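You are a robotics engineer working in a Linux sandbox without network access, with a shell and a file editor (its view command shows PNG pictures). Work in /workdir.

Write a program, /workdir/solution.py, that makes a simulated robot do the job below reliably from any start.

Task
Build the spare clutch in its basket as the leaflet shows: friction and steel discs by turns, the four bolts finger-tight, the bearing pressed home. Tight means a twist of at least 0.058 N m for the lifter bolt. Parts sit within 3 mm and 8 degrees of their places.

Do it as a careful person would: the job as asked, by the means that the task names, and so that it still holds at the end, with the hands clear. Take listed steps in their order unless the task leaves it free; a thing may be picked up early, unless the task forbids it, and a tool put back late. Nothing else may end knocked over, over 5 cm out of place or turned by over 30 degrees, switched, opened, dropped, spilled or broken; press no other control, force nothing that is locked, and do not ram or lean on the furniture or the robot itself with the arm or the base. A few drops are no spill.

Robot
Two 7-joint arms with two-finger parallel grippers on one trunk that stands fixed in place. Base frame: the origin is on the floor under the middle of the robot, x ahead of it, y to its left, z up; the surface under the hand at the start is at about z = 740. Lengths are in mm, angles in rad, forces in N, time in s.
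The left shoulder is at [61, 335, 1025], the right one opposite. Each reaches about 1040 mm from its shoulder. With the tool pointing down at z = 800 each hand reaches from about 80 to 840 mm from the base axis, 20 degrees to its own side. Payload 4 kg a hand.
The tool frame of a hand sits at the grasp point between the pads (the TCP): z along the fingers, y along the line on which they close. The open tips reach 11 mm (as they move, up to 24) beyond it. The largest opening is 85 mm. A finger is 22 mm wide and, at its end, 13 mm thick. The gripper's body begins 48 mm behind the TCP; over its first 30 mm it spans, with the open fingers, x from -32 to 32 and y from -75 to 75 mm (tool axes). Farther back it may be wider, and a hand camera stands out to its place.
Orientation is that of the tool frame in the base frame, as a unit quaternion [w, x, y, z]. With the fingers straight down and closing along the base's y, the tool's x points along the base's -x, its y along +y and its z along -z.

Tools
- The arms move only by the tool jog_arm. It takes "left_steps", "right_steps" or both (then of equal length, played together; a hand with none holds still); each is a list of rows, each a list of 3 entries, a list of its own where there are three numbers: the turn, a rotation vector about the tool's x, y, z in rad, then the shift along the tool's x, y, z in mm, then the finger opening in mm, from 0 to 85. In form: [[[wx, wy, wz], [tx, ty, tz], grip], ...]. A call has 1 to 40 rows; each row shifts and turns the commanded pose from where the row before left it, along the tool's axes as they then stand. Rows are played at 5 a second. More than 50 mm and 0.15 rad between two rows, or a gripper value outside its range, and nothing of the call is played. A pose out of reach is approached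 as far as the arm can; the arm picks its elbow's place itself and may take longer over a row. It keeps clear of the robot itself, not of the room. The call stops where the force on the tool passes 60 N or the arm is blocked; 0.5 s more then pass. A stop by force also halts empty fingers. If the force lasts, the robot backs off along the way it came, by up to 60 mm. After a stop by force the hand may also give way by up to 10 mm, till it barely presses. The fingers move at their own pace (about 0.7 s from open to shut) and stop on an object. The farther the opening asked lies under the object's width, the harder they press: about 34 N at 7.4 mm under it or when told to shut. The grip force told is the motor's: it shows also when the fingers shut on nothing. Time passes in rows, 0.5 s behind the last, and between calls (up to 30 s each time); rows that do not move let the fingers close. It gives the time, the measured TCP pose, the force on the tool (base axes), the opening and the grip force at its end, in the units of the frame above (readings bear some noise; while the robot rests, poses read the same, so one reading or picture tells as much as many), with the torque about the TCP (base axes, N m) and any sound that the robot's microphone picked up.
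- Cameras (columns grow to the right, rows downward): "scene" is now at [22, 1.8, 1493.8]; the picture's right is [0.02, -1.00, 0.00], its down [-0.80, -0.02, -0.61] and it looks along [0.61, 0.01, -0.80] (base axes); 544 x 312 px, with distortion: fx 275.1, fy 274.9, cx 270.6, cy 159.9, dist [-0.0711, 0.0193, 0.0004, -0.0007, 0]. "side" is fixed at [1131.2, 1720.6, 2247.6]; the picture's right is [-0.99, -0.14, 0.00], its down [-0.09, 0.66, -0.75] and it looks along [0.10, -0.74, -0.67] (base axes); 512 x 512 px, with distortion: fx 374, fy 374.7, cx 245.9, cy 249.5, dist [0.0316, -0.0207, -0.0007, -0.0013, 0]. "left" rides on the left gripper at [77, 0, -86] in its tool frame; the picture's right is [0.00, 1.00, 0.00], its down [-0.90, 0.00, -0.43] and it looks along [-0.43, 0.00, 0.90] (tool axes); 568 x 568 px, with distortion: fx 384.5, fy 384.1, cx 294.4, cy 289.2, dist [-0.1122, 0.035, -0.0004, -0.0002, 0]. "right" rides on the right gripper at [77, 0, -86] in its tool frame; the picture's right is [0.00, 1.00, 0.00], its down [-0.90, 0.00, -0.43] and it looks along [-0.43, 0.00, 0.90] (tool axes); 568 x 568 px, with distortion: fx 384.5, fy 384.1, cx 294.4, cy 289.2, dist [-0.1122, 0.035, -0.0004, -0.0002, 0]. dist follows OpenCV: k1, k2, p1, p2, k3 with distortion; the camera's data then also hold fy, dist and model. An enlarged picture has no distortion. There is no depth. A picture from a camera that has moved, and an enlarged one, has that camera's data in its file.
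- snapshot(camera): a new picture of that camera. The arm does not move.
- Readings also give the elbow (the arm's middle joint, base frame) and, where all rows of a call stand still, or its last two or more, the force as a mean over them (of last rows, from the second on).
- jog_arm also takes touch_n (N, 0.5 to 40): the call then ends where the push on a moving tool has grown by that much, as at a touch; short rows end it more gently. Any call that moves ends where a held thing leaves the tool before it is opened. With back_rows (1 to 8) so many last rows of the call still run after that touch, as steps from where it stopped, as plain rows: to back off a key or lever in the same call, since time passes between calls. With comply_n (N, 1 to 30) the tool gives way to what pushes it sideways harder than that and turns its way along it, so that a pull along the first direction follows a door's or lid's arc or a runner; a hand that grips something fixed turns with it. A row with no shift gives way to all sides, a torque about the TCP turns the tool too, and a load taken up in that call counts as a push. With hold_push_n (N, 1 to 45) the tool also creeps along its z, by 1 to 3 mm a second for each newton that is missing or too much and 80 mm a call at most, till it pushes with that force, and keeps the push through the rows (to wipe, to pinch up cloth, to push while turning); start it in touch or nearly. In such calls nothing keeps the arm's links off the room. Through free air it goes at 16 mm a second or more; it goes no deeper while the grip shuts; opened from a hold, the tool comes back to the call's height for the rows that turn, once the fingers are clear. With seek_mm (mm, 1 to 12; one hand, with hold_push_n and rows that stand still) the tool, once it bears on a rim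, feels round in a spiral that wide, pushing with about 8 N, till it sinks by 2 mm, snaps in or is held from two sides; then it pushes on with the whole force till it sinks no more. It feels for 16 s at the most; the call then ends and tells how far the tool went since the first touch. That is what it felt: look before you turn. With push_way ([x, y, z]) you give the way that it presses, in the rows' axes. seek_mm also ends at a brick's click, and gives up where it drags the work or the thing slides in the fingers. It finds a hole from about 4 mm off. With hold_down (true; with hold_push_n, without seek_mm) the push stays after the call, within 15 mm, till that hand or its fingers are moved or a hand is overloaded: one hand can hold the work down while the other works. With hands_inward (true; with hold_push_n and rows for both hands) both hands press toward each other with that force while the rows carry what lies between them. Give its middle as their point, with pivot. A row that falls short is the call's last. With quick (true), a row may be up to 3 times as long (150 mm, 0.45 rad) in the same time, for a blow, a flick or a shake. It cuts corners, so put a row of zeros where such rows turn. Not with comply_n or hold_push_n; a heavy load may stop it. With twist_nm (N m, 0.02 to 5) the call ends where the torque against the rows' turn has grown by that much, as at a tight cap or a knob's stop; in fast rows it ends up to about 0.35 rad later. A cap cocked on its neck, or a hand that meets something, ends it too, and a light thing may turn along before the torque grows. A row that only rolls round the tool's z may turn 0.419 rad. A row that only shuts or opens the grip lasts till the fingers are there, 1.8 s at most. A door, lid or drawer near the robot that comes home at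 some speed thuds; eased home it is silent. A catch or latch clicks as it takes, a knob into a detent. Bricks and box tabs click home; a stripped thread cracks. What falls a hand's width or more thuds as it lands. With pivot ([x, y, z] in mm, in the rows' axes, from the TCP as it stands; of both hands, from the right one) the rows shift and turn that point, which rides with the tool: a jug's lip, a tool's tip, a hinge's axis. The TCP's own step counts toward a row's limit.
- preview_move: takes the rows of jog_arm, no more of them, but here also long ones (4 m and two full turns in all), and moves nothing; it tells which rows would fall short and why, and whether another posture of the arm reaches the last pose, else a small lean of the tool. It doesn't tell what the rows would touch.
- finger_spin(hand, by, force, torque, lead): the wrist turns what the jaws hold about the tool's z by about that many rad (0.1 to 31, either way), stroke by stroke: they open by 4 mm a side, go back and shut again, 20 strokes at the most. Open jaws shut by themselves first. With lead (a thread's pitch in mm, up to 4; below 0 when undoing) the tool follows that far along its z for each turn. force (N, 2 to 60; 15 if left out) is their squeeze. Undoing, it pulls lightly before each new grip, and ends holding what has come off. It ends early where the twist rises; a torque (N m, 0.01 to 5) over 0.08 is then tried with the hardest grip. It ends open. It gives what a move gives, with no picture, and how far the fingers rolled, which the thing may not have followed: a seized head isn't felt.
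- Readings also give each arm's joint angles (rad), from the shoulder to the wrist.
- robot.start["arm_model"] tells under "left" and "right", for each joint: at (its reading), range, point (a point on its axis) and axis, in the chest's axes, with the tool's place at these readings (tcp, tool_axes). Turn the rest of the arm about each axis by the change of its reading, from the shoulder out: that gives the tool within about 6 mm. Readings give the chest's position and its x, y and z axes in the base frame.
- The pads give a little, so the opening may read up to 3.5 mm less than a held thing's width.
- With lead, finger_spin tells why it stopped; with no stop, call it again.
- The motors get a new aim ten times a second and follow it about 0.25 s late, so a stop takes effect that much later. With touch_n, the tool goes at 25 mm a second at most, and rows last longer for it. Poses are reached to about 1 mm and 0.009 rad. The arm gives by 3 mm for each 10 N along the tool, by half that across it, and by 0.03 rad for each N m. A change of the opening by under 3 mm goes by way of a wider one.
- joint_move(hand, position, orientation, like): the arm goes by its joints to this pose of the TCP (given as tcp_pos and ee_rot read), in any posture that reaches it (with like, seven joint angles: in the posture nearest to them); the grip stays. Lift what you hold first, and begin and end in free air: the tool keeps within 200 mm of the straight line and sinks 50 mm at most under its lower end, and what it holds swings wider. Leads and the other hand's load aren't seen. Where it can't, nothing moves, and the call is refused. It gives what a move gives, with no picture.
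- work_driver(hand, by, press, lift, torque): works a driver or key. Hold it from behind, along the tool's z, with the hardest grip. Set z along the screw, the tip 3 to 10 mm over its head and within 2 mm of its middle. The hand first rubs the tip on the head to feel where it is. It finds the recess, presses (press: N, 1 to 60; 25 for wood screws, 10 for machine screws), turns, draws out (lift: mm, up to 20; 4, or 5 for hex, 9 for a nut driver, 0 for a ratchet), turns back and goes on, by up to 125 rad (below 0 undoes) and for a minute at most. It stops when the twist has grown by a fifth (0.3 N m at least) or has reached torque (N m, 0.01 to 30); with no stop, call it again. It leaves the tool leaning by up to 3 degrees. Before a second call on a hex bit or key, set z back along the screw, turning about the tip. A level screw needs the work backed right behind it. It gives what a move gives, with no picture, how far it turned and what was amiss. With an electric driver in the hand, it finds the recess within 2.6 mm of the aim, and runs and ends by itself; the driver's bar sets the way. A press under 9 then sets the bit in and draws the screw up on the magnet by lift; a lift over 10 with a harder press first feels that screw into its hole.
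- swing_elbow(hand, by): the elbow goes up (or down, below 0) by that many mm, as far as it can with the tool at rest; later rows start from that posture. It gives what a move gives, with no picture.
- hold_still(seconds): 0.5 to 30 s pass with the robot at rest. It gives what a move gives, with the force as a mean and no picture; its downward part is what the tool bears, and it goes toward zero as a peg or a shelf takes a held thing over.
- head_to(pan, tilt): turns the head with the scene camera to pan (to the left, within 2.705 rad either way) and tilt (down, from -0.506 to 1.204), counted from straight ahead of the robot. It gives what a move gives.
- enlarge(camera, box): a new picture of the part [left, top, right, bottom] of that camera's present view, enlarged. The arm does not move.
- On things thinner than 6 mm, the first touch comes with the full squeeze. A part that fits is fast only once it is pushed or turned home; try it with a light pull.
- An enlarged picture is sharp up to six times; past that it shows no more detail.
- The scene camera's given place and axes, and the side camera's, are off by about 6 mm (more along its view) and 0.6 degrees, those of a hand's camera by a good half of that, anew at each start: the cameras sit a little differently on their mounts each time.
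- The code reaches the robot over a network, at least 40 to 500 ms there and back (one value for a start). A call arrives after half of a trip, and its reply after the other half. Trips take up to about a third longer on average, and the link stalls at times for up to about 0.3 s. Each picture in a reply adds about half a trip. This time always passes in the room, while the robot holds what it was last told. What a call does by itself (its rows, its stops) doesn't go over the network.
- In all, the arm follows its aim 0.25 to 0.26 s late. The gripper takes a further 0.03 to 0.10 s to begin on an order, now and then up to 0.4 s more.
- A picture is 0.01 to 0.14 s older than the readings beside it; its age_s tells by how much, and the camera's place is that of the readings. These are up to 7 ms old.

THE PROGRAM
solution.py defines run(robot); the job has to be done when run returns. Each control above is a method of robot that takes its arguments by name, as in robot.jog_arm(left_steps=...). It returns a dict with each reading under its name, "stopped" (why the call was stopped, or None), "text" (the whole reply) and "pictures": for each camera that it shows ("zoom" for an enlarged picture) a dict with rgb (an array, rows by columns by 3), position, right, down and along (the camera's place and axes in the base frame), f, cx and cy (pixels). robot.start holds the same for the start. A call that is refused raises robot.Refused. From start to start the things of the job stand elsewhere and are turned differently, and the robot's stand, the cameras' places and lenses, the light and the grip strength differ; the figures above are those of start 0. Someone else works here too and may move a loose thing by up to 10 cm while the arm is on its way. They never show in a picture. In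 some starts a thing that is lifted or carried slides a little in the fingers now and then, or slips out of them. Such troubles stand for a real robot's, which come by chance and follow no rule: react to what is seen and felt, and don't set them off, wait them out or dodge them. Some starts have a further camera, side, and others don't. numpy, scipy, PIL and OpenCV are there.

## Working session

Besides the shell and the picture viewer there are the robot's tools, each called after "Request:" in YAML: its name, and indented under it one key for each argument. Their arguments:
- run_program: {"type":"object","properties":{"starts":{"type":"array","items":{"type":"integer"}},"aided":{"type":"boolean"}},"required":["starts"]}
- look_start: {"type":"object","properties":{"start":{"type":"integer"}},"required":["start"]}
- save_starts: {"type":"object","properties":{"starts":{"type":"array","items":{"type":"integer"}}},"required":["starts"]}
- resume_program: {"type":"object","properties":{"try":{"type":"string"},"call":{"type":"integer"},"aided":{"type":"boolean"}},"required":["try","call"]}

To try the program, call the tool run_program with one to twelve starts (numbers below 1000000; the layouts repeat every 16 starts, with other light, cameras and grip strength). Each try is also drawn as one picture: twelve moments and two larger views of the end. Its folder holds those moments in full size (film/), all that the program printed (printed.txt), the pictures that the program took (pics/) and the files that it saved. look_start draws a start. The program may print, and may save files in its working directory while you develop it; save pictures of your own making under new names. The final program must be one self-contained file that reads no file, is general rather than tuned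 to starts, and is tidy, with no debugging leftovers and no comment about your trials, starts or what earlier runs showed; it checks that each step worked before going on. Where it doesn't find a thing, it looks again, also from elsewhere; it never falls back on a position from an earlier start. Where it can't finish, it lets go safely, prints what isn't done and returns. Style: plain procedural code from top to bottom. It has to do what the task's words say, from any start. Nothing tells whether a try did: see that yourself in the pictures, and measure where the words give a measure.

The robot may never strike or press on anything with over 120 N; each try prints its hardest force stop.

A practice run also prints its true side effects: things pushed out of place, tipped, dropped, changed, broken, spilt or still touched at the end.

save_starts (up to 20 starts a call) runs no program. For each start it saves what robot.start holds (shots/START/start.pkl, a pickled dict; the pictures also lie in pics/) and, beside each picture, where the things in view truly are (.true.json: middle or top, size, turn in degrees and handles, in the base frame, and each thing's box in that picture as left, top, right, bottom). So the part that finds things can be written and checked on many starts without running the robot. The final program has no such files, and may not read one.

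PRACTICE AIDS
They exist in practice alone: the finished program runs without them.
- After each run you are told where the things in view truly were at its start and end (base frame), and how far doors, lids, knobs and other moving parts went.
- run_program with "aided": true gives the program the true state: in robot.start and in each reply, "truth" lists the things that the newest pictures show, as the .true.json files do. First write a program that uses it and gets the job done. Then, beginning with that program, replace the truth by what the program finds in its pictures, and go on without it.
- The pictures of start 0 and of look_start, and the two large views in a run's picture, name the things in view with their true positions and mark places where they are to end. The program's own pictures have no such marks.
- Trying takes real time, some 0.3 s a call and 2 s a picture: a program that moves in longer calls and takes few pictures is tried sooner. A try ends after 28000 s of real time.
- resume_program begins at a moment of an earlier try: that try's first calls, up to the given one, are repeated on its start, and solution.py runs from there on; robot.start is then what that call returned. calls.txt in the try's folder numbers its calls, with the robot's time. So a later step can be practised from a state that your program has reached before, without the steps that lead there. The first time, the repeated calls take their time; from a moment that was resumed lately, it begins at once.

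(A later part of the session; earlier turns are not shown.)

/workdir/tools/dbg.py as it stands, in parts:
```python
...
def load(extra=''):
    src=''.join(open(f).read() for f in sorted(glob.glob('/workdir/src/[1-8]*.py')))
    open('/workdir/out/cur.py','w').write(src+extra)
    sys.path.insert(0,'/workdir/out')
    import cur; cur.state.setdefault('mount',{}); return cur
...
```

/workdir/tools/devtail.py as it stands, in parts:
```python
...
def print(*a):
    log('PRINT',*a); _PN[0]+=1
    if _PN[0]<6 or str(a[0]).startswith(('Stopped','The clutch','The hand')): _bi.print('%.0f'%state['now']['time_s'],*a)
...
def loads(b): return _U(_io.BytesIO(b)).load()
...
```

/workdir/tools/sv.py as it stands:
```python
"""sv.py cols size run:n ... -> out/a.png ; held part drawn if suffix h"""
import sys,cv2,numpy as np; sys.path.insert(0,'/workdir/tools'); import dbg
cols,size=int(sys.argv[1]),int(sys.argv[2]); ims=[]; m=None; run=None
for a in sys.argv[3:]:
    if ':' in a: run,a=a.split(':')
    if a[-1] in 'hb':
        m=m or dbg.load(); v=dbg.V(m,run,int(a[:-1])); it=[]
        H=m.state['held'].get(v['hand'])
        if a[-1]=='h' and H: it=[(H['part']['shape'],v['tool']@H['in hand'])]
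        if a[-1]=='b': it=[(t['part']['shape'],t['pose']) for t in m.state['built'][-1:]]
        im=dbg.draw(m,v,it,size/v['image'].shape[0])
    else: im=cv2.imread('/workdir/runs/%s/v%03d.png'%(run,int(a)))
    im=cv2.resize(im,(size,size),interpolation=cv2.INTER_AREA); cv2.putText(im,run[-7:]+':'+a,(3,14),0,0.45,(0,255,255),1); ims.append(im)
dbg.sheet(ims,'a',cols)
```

```bash
cd /workdir; for a in "65 181" "66 164"; do set -- $a; echo "#### $1"; sed -n "$(($2-3)),$(($2+22))p" runs/023_start$1/log.txt | grep -v likeness | cut -c1-160; done;  echo "#### 67"; sed -n 612,645p runs/023_start67/log.txt | grep -v likeness | cut -c1-200; echo "#### 76"; sed -n 655,690p runs/023_start76/log.txt | grep -v likeness | cut -c1-200
```

```text
#### 65
    109 283 jm r (516.4 -51.9 877.6 h-150 l11.7) w17.7/28 F[ 0 -1  1] e[-0.1 -0.2 -0.1]   
    110 284 jog r (516.5 -51.8 877.7 h-150 l11.7) w28.1/0 F[1 0 0]  HEARD thud 
    111 285 jog r (516.5 -51.8 877.7 h-150 l11.7) w0.0/23 F[0 0 0]  HEARD thud, thud, thud 
DROP SPRING mid (516.5 -51.8 877.7 h-150 l11.7)
PRINT Trying again: dropped by the harness.
    112 287 hold_still r (516.5 -51.9 877.7 h-150 l11.7) w0.0/22 F[1 0 0]   
    113 288 jog r (516.5 -51.8 877.7 h-150 l11.7) w32.2/0 F[-1  0 -1]   
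    114 292 jm r (521.4 -53.4 1035.3 h165 l0.1) w32.2/0 F[1 0 0] e[ 0.1 -0.3 -0.1]   
    115 pic v039
  notice ->  | 14 hints 
    116 294 jm r (517.2 -338.8 905.8 h105 l0.1) w32.2/0 F[0 2 0] e[-0.4 -0.1 -0.4]   
    117 pic v040
  notice -> SPR(524.0 -362.8 740.4 h0.2 l0.0)1.03 | 14 hints 
    118 305 jm r (524.2 -374.6 877.0 h-90 l9.8) w32.2/0 F[0 0 0] e[ 0.2 -0.4  0.1]   
    119 pic v041
  closer -> SPRING (523.9 -362.6 740.1 h0.8 l0.0) 0.67 T[[-0.1  1.4] z[740.0, 772.0] y-82.0 t0]
  find -> SPRING (523.9 -362.6 740.1 h0.8 l0.0) T[[-0.1  1.4] z[740.0, 772.0] y-82.0 t0]
  choose_grip -> right w18 c3.0 (522.7 -367.4 785.5 h-104 l12.0)
    120 310 jm r (522.5 -367.4 830.2 h-104 l11.9) w32.2/0 F[1 0 1] e[-0.2 -0.  -0.2]   
    121 pic v042
  best_turn -> SPRING (523.6 -363.1 740.1 h3.7 l0.1) 0.68 T[[-0.4  0.9] z[740.0, 772.0] y-82.0 t0]
  choose_grip -> right w18 c3.0 (522.7 -368.0 785.5 h-101 l12.0)
    122 312 jm r (522.7 -368.0 830.6 h-102 l12.0) w32.2/0 F[1 0 0] e[ 0.1 -0.   0.2]   
    123 315 jog r (522.4 -368.7 791.7 h-102 l12.0) w32.2/0 F[0 0 0]   
    124 316 jog r (522.9 -367.3 785.8 h-102 l12.0) w32.2/0 F[1 0 0]   
#### 66
    101 266 jm r (338.5 9.5 877.6 h-120 l0.1) w17.5/36 F[0 0 0] e[-0.1  0.2  0.1]   
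    102 267 jog r (338.5 9.5 877.6 h-120 l0.1) w27.4/0 F[ 0 -1  0]  HEARD thud 
    103 268 jog r (338.5 9.4 877.6 h-120 l0.1) w0.1/31 F[-1  0  0]  HEARD thud 
DROP SPRING mid (338.5 9.4 877.6 h-120 l0.1)
PRINT Trying again: dropped by the harness.
    104 270 hold_still r (338.5 9.5 877.6 h-120 l0.1) w0.1/30 F[0 0 1]   
    105 271 jog r (338.5 9.5 877.6 h-120 l0.1) w32.1/0 F[-1  0  0]   
    106 274 jm r (453.1 66.2 898.4 h-90 l9.8) w32.1/0 F[ 0  0 -1] e[-0.5  0.1  0.1]   
    107 pic v035
  refine -> CORE (434.4 70.3 783.9 h0.2 l0.0) from (434.6 69.2 784.3 h0.1 l0.0) 0.63 T[[-0.6  0.3] z[783.0, 807.0] y-90.0 t0]
  best_turn -> SPRING (453.0 89.3 787.6 h0.2 l1.2) 0.21 T[[-57.2 281.5] z[740.0, 772.0] y86.0 t0]
    108 282 jm r (442.6 108.8 898.5 h120 l10.0) w32.1/0 F[0 1 0] e[0.3 0.1 0.2]   
    109 pic v036
  refine -> CORE (434.9 68.9 783.8 h0.2 l0.0) from (434.4 70.3 784.3 h0.2 l0.0) 0.66 T[[-0.1 -1.1] z[783.0, 807.0] y-90.0 t0]
  best_turn -> SPRING (453.4 89.0 788.5 h0.1 l1.0) 0.20 T[[-56.3 281.2] z[740.0, 772.0] y86.0 t0]
  seated -> None
    110 284 jm r (416.2 88.1 932.0 h135 l0.1) w32.1/0 F[0 0 1] e[ 0.4 -0.3  0.5]   
    111 pic v037
    112 293 jm r (435.3 67.9 933.8 h-75 l9.8) w32.1/0 F[0 0 1] e[ 0.1  0.2 -0.3]   
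    113 pic v038
  hunt -> None
    114 315 jm r (338.7 14.0 1035.7 h-90 l0.0) w32.1/0 F[0 0 0] e[ 0.2 -0.5  0.3]   
    115 pic v039
  notice ->  | 13 hints 
    116 319 jm r (488.4 -204.2 906.0 h-150 l0.3) w32.1/0 F[0 0 0] e[ 0.2  0.  -0.2]   
    117 pic v040
#### 67
    356 895 jm r (490.3 -110.5 890.6 h-136 l0.4) w10.1/38 F[0 1 0] e[-0.   0.1 -0.6]   
    357 896 jog r (490.0 -110.5 891.7 h-136 l0.3) w19.8/0 F[0 0 1]  HEARD thud 
    358 897 jog r (490.1 -110.6 891.6 h-136 l0.3) w0.0/31 F[-1  0  0]   
DROP BOLT mid (490.1 -110.6 891.6 h-136 l0.3)
PRINT Trying again: dropped by the harness.
    359 899 hold_still r (490.1 -110.5 891.7 h-136 l0.3) w0.0/30 F[0 0 0]   
    360 900 jog r (490.1 -110.6 891.7 h-136 l0.3) w24.1/0 F[0 0 0]   
    361 902 jm r (460.0 -20.1 921.2 h-105 l10.1) w24.1/0 F[0 0 0] e[ 0.4 -0.1 -0. ]   
    362 pic v100
  refine -> LIFTER (485.1 21.3 815.2 h-1.1 l0.0) from (484.9 20.7 815.5 h-0.9 l0.0) 0.65 T[[0.1 1.3] z[814.0, 823.0] y-91.0 t0]
  best_turn -> BOLT (464.3 2.3 817.6 h23.6 l0.2) 0.16 T[[ -1.7 -36.7] z[817.0, 839.0] y-74.0 t0]
    363 911 jm r (459.7 24.4 921.1 h105 l9.8) w24.1/0 F[0 0 0] e[-0.  -0.1 -0.1]   
    364 pic v101
  refine -> LIFTER (484.5 20.0 815.2 h-1.0 l0.0) from (485.1 21.3 815.5 h-1.1 l0.0) 0.72 T[[-0.5  0. ] z[814.0, 823.0] y-91.0 t0]
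  best_turn -> BOLT (465.8 2.2 817.5 h-0.4 l0.1) 0.15 T[[ -0.1 -36.8] z[817.0, 839.0] y-74.0 t0]
  seated -> None
    365 913 jm r (470.8 45.3 926.9 h120 l0.1) w24.1/0 F[0 1 0] e[-0.1  0.2 -0.3]   
    366 pic v102
    367 922 jm r (486.0 17.0 930.4 h-75 l10.0) w24.1/0 F[0 0 0] e[ 0.2 -0.4  0.4]   
    368 pic v103
  hunt -> BOLT (483.1 23.8 812.6 h-104.3 l156.5) 0.30 T[[ 16.3 -19.4] z[817.0, 839.0] y-74.0 t0]
    369 941 jm r (491.3 -106.8 1036.1 h-105 l0.3) w24.1/0 F[ 1 -1  0] e[-0.1 -1.   0.2]   
    370 pic v104
  notice -> BOL(490.3 -111.8 740.8 h48.5 l0.0)1.03 | 8 hints 
    371 945 jm r (489.9 -138.4 893.8 h-90 l0.2) w24.1/0 F[0 0 0] e[-0.4 -0.2 -0.3]   
    372 pic v105
  notice -> BOL(491.3 -111.6 740.8 h49.1 l0.0)1.03 | 8 hints 
    373 954 jm r (484.5 -100.1 867.6 h120 l9.9) w24.1/0 F[1 0 1] e[-0.2 -0.1  0.1]   
    374 pic v106
  closer -> BOLT (490.7 -111.9 740.6 h52.8 l0.0) 0.62 T[[-0.3  1.1] z[740.0, 761.0] y-10.0 t0]
  find -> BOLT (490.7 -111.9 740.6 h52.8 l0.0) T[[-0.3  1.1] z[740.0, 761.0] y-10.0 t0]
  choose_grip -> right w10 c0.0 (490.8 -111.9 778.4 h113 l0.0)
    375 960 jm r (491.1 -111.3 823.1 h113 l0.2) w24.1/0 F[0 0 2] e[ 0.3  0.6 -0.3]   
    376 pic v107
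#### 76
    392 982 jm r (539.6 -178.4 877.7 h88 l8.8) w11.3/38 F[0 0 0] e[-0.5  0.9  0.5]   
   393 joint_move EXC it found no way there; nothing moved
    394 986 jm r (370.0 -68.3 845.9 h18 l52.7) w0.0/34 F[0 0 1] e[  4.6 -27.  -17.2] DQ0.26 STOP stopped (right hand): the held thing left the tool HEARD thud 
  TROUBLE in travel the right arm was stopped on its way (stopped (right hand): the held thing left the tool; the commanded pose is now the measured one)
PRINT Trying again: the right arm was stopped on its way (stopped (right hand): the held thing left the tool; the commanded pose is now the measured one).
    395 988 hold_still r (369.9 -67.8 846.1 h19 l52.4) w0.0/35 F[0 0 1]  HEARD thud 
    396 989 jog r (369.9 -67.8 846.1 h19 l52.4) w24.2/0 F[0 0 0]   
    397 992 jm r (371.8 -71.8 1035.8 h120 l0.2) w24.2/0 F[-1  0 -1] e[-0.6  0.3  0.1]   
    398 pic v106
  notice ->  | 7 hints 
    399 997 jm r (595.9 -388.5 900.1 h90 l0.3) w24.2/0 F[0 0 0] e[ 0.4 -0.5  0.1]   
    400 pic v107
  notice -> BOL(595.7 -415.3 746.6 h29.4 l0.0)1.12 | 7 hints 
    401 1006 jm r (588.7 -427.1 873.5 h-120 l9.8) w24.2/0 F[-1  0 -1] e[-0.3 -0.3  0.1]   
    402 pic v108
  closer -> BOLT (595.6 -415.1 746.4 h29.2 l0.1) 0.74 T[[ 0.6 -0.1] z[746.0, 767.0] y-90.0 t0]
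  find -> BOLT (595.6 -415.1 746.4 h29.2 l0.1) T[[ 0.6 -0.1] z[746.0, 767.0] y-90.0 t0]
  choose_grip -> right w10 c0.0 (595.6 -415.1 784.2 h-151 l0.1)
    403 1013 jm r (595.5 -414.8 829.3 h-151 l0.3) w24.2/0 F[ 0 -1  0] e[-0.1  0.3  0.1]   
    404 pic v109
  best_turn -> BOLT (595.7 -415.0 746.2 h30.0 l0.1) 0.73 T[[ 0.7 -0. ] z[746.0, 767.0] y-90.0 t0]
  choose_grip -> right w10 c0.0 (595.7 -415.0 784.0 h-150 l0.1)
    405 1015 jm r (595.4 -414.9 829.5 h-150 l0.2) w24.2/0 F[0 0 0] e[-0.3  0.1  0.3]   
    406 1018 jog r (594.4 -416.0 787.2 h-150 l0.2) w24.2/0 F[0 0 0]   
    407 1019 jog r (595.4 -414.7 782.7 h-150 l0.1) w24.2/0 F[0 0 0]   
    408 1021 jog r (595.7 -414.9 783.6 h-150 l0.0) w10.1/42 F[0 1 0]   
  pick -> right
    409 1023 jog r (595.6 -416.5 837.1 h-150 l0.0) w10.1/43 F[0 0 0]   
    410 1026 jm r (516.1 -50.0 890.5 h-72 l0.3) w10.1/42 F[1 0 0] e[-0.2 -0.1  0.1]   
    411 pic v110
  check_hold (516.0 -50.1 853.1 h-72.2 l0.3)
  check_hold -> (516.2 -50.8 853.4 h-72.2 l1.4) [-0.4  0.  -0.2  0.  -1.4 -0. ]0.76 [-0.4 -0.  -0.6  0.1 -0.6  0. ]0.51 [-0.4 -0.  -0.6  0.1 -0.8 -0. ]0.54 T[[ 0.2 -0.6] z[853.0, 875.0] y-12.0 t0]
  refine -> LIFTER (534.2 -29.5 815.1 h3.0 l0.0) from (534.4 -29.8 815.3 h3.1 l0.0) 0.76 T[[0.2 0.5] z[814.0, 823.0] y-87.0 t0]
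  line_up -> (516.1 -49.7 854.1 h-72 l1.4)
    412 1027 jm r (515.2 -49.4 866.6 h-72 l1.1) w10.1/43 F[ 0  0 -1] e[-0.9  0.3 -0.2]   
    413 1030 jog r (516.9 -50.3 854.9 h-72 l1.1) w10.1/43 F[0 0 1] STOP stopped in row 11 (right hand): the force on the tool changed by as much as was asked  
```

```bash
cd /workdir; sed -n '484,500p;548,575p' runs/023_start67/log.txt | grep -v likeness | cut -c1-200; cat > out/tb.py <<'E'
import sys; sys.path.insert(0,'/workdir/tools'); import dbg,glob
m=dbg.load(); run,name=sys.argv[1:3]; a=int(sys.argv[3]); last=None
for f in sorted(glob.glob('/workdir/runs/%s/v*.pkl'%run))[a:]:
    d=dbg.loads(m,f); T=[(tuple(round(x) for x in t['centre']),t['tilt']) for t in d['truth'] or [] if name in t['name']]
    T=sorted(T)
    if T!=last: print(f[-8:-4],T)
    last=T
E
python out/tb.py 023_start67 bolt 70 | head -70
```

```text
    280 738 jm r (471.7 -305.0 879.4 h-151 l0.2) w10.2/38 F[1 0 0] e[-0.1  0.3  0.3]   
    281 739 jog r (471.4 -304.9 878.9 h-151 l0.2) w19.7/0 F[1 0 1]   
    282 740 jog r (471.4 -305.0 878.9 h-151 l0.2) w0.0/30 F[0 0 0]   
DROP BOLT mid (471.4 -305.0 878.9 h-151 l0.2)
PRINT Trying again: dropped by the harness.
    283 741 hold_still r (471.4 -304.9 878.9 h-151 l0.2) w0.0/31 F[0 0 0]   
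    284 742 jog r (471.4 -304.9 878.9 h-151 l0.2) w23.9/0 F[0 0 0]   
    285 745 jm r (474.5 -301.1 1036.4 h-135 l0.1) w23.9/0 F[-1  0  0] e[-0.4  0.3  0.5]   
    286 pic v082
  notice -> BEA(654.6 -299.3 740.8 h-0.2 l0.0)0.93 BOL(470.8 -305.2 740.8 h-0.3 l0.0)0.94 BOL(559.7 -433.9 740.8 h2.1 l0.0)0.94 | 10 hints 
    287 749 jm r (457.3 -327.8 894.0 h-120 l0.1) w23.9/0 F[ 1 -1  0] e[-0.3  0.3 -0.1]   
    288 pic v083
  notice -> BOL(470.8 -305.4 740.8 h43.8 l0.0)1.03 | 10 hints BOL(360 -314)0.64
    289 759 jm r (470.8 -291.8 867.3 h90 l9.8) w23.9/0 F[0 0 0] e[ 0.   0.3 -0.2]   
    290 pic v084
  closer -> BOLT (470.9 -305.3 740.9 h41.8 l0.0) 0.65 T[[-0.1  0.7] z[740.0, 761.0] y-15.0 t0]
  find -> BOLT (470.9 -305.3 740.9 h41.8 l0.0) T[[-0.1  0.7] z[740.0, 761.0] y-15.0 t0]
    318 817 jog r (560.1 -435.0 829.4 h-121 l0.2) w9.9/38 F[0 0 1]   
    319 818 jog r (560.1 -435.1 829.0 h-121 l0.2) w19.9/0 F[1 1 0]   
    320 819 jog r (560.1 -435.1 829.1 h-121 l0.2) w0.1/31 F[0 0 0]   
DROP BOLT pick (560.1 -435.1 829.1 h-121 l0.2)
PRINT Trying again: dropped by the harness.
    321 820 hold_still r (560.1 -435.1 829.1 h-121 l0.2) w0.1/31 F[-1 -1  0]   
    322 822 jog r (560.1 -435.0 829.1 h-121 l0.2) w23.8/0 F[0 1 1]   
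    323 824 jm r (560.3 -430.0 1036.4 h-90 l0.2) w23.8/0 F[0 1 0] e[0.2 0.  0.5]   
    324 pic v091
  notice -> BEA(654.6 -299.5 740.7 h0.7 l0.0)0.97 BOL(635.4 -426.3 740.8 h-3.0 l0.0)0.92 BOL(560.3 -433.8 740.8 h42.8 l0.0)0.96 | 9 hints 
    325 828 jm r (628.1 -451.7 894.0 h-105 l0.1) w23.8/0 F[0 0 0] e[-0.4  0.1 -0.1]   
    326 pic v092
  notice -> BOL(636.2 -426.3 740.8 h19.2 l0.0)1.02 BOL(561.4 -433.2 740.8 h44.6 l0.0)0.91 | 9 hints 
    327 837 jm r (630.1 -414.5 867.5 h120 l9.9) w23.8/0 F[1 0 0] e[ 0.5  0.2 -0. ]   
    328 pic v093
  closer -> BOLT (635.8 -426.3 740.8 h23.6 l0.0) 0.65 T[[-0.2  0.7] z[740.0, 761.0] y-99.0 t0]
  find -> BOLT (635.8 -426.3 740.8 h23.6 l0.0) T[[-0.2  0.7] z[740.0, 761.0] y-99.0 t0]
  choose_grip -> right w10 c0.0 (635.8 -426.3 778.6 h144 l0.0)
    329 842 jm r (635.9 -425.9 823.6 h144 l0.1) w23.8/0 F[0 0 0] e[ 0.1  0.3 -0.1]   
    330 pic v094
  best_turn -> BOLT (635.9 -426.4 740.8 h25.0 l0.0) 0.65 T[[-0.1  0.6] z[740.0, 761.0] y-99.0 t0]
  choose_grip -> right w10 c0.0 (635.9 -426.5 778.6 h145 l0.0)
    331 845 jm r (635.9 -425.9 823.7 h145 l0.1) w23.8/0 F[0 0 0] e[0.  0.5 0. ]   
    332 847 jog r (634.5 -426.0 784.1 h145 l0.1) w23.8/0 F[1 0 1]   
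    333 848 jog r (635.8 -426.5 778.8 h145 l0.1) w23.8/0 F[0 1 0]   
    334 850 jog r (635.8 -426.5 778.8 h145 l0.1) w9.9/38 F[ 0  0 -1]   
  pick -> right
    335 852 jog r (635.8 -427.4 835.5 h145 l0.0) w9.9/38 F[ 0  0 -1]   
v071 [((387, -499, 751), 0), ((460, -429, 751), 0), ((560, -435, 751), 0), ((636, -427, 751), 0)]
v082 [((387, -499, 751), 0), ((471, -306, 751), 0), ((560, -435, 751), 0), ((636, -427, 751), 0)]
v086 [((387, -499, 751), 0), ((503, 38, 851), 0), ((560, -435, 751), 0), ((636, -427, 751), 0)]
v087 [((387, -499, 751), 0), ((505, 38, 827), 0), ((560, -435, 751), 0), ((636, -427, 751), 0)]
v091 [((387, -499, 751), 0), ((505, 38, 827), 0), ((561, -435, 751), 0), ((636, -427, 751), 0)]
v095 [((387, -499, 751), 0), ((466, 39, 863), 1), ((505, 38, 827), 0), ((561, -435, 751), 0)]
v096 [((387, -499, 751), 0), ((466, 39, 828), 0), ((504, 38, 827), 0), ((561, -435, 751), 0)]
v100 [((387, -499, 751), 0), ((466, 39, 828), 0), ((491, -113, 751), 0), ((504, 38, 827), 0)]
v108 [((387, -499, 751), 0), ((465, 0, 863), 1), ((466, 39, 828), 0), ((504, 38, 827), 0)]
v109 [((387, -499, 751), 0), ((454, 30, 796), 119), ((466, 39, 828), 0), ((504, 38, 827), 0)]
v117 [((454, 30, 796), 119), ((465, 2, 863), 1), ((466, 39, 828), 0), ((504, 38, 827), 0)]
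v118 [((455, 31, 796), 119), ((464, 2, 828), 0), ((467, 40, 828), 0), ((505, 38, 827), 0)]
```

```bash
cd /workdir; sed -n '645,700p' runs/023_start67/log.txt | grep -v likeness | cut -c1-200; python tools/sv.py 3 400 023_start67:108h 109 110 111 112 117h
```

```text
    376 pic v107
  best_turn -> BOLT (490.8 -111.8 740.6 h52.5 l0.1) 0.62 T[[-0.2  1.2] z[740.0, 761.0] y-10.0 t0]
  choose_grip -> right w10 c0.0 (490.8 -111.8 778.4 h113 l0.1)
    377 962 jm r (491.1 -111.4 823.4 h113 l0.2) w24.1/0 F[0 0 0] e[ 0.3  0.3 -0. ]   
    378 964 jog r (491.2 -112.3 784.5 h113 l0.2) w24.1/0 F[0 0 0]   
    379 965 jog r (490.0 -112.2 779.4 h113 l0.2) w24.1/0 F[1 1 0]   
    380 966 jm r (490.7 -112.0 778.2 h113 l0.2) w24.1/0 F[0 0 0] e[-0.1 -0.3 -0.2]   
    381 968 jog r (490.4 -112.0 778.2 h112 l0.2) w9.8/38 F[0 0 0]   
  pick -> right
    382 970 jog r (490.6 -110.1 834.0 h112 l0.2) w9.8/37 F[ 0 -1  1]   
    383 972 jm r (478.2 -54.7 888.3 h113 l0.1) w9.8/38 F[0 0 1] e[0.2 0.5 0.7]   
    384 973 jm r (465.2 1.4 890.1 h119 l0.1) w9.8/37 F[0 0 0] e[ 0.1  0.1 -0.7]   
    385 pic v108
  check_hold (465.1 1.5 852.5 h118.9 l0.1)
  check_hold -> (464.0 3.3 849.9 h120.9 l1.0) [-0.   0.3  0.2  0.3  0.6 -0. ]0.51 [ 0.  -0.2  0.3 -0.3 -0.2  0.1]0.42 [-2.   0.3  2.6  0.9 -0.5 -1.9]0.69 T[[-1.1  3.1] z[852.0, 874.0] y1.0 t1]
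  refine -> LIFTER (484.7 20.2 815.3 h-1.0 l0.0) from (484.5 20.0 815.5 h-1.0 l0.0) 0.75 T[[-0.3  0.2] z[814.0, 823.0] y-91.0 t0]
  line_up -> (466.7 0.1 857.3 h117 l1.0)
    386 976 jm r (466.6 -0.0 870.0 h117 l1.1) w9.8/38 F[0 0 0] e[-0.1 -0.2  0. ]   
    387 978 jog r (466.5 0.2 861.0 h117 l1.1) w9.8/38 F[-1  0  0] STOP stopped in row 10 (right hand): the force on the tool changed by as much as was asked  
    388 979 jog r (466.5 0.2 860.9 h117 l1.1) w18.0/0 F[ 0 -1  0]   
    389 981 jog r (464.4 1.1 873.0 h117 l1.1) w18.0/0 F[-1  0  1]   
    390 982 jm r (459.2 23.1 921.6 h105 l10.1) w18.0/0 F[ 0  0 -1] e[-0.2 -0.3  0.4]   
    391 pic v109
  refine -> LIFTER (484.8 20.4 815.3 h-1.2 l0.0) from (484.7 20.2 815.5 h-1.0 l0.0) 0.73 T[[-0.2  0.4] z[814.0, 823.0] y-91.0 t0]
  best_turn -> BOLT (463.6 1.7 817.5 h-13.2 l0.5) 0.16 T[[ -2.5 -37.3] z[817.0, 839.0] y-74.0 t0]
    392 991 jm r (459.0 -20.3 921.0 h-105 l9.7) w18.0/0 F[ 1  1 -1] e[-0.4 -0.1 -0.2]   
    393 pic v110
  refine -> LIFTER (485.0 21.1 815.3 h-1.3 l0.0) from (484.8 20.4 815.5 h-1.2 l0.0) 0.66 T[[-0.   1.1] z[814.0, 823.0] y-91.0 t0]
  best_turn -> BOLT (464.2 2.2 818.0 h23.2 l0.6) 0.16 T[[ -1.9 -36.8] z[817.0, 839.0] y-74.0 t0]
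  seated -> None
    394 993 jm r (477.5 -5.8 928.0 h-105 l0.1) w18.0/0 F[-1 -1  0] e[-0.1  0.1  0.8]   
    395 pic v111
    396 1002 jm r (484.0 24.2 929.9 h105 l9.9) w18.0/0 F[0 0 0] e[ 0.2 -0.4 -0.1]   
    397 pic v112
  hunt -> BOLT (486.2 20.6 818.1 h171.3 l163.9) 0.37 T[[ 17.3 -17.8] z[817.0, 839.0] y-74.0 t0]
    398 1027 jm r (468.4 -4.7 1035.9 h105 l0.2) w18.0/0 F[0 0 0] e[ 0.6 -0.1  0. ]   
    399 pic v113
  notice -> STE(473.8 182.8 752.9 h0.0 l0.0)1.22 | 7 hints 
    400 1032 jm r (422.8 -433.5 876.3 h60 l19.7) w18.0/0 F[0 1 0] e[-0.4 -0.1 -0.2]   
    401 pic v114
  notice -> BOL(386.8 -498.2 740.8 h19.8 l0.0)1.06 | 7 hints 
    402 1044 jm r (387.1 -490.8 868.2 h-90 l20.0) w18.0/0 F[ 0 -1  0] e[0.3 0.3 0.1]   
    403 pic v115
  closer -> BOLT (386.8 -498.2 740.5 h25.5 l0.0) 0.64 T[[-0.2  0.8] z[740.0, 761.0] y-97.0 t0]
  find -> BOLT (386.8 -498.2 740.5 h25.5 l0.0) T[[-0.2  0.8] z[740.0, 761.0] y-97.0 t0]
  choose_grip -> right w10 c5.8 (387.5 -489.8 777.8 h-94 l12.0)
    404 1049 jm r (387.5 -489.6 823.0 h-95 l12.0) w18.0/0 F[1 1 0] e[0.  0.1 0.2]   
    405 1050 jog r (387.3 -489.6 822.7 h-95 l12.0) w24.1/0 F[-1  0  0]   
    406 pic v116
  best_turn -> BOLT (387.2 -498.4 740.5 h22.7 l0.0) 0.66 T[[0.2 0.6] z[740.0, 761.0] y-97.0 t0]
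  choose_grip -> right w10 c5.8 (388.3 -490.0 777.8 h-97 l12.0)
    407 1053 jm r (388.0 -489.7 822.9 h-97 l12.0) w24.1/0 F[ 0 -1  0] e[-0.3  0.3  0.1]   
    408 1055 jog r (389.5 -490.4 781.9 h-97 l12.0) w24.1/0 F[0 0 0]   
    409 1056 jog r (388.4 -489.4 777.1 h-97 l12.0) w24.1/0 F[0 0 0]   
    410 1058 jog r (388.5 -489.4 777.2 h-97 l12.0) w10.0/38 F[-1  0 -1]   
  pick -> right
```

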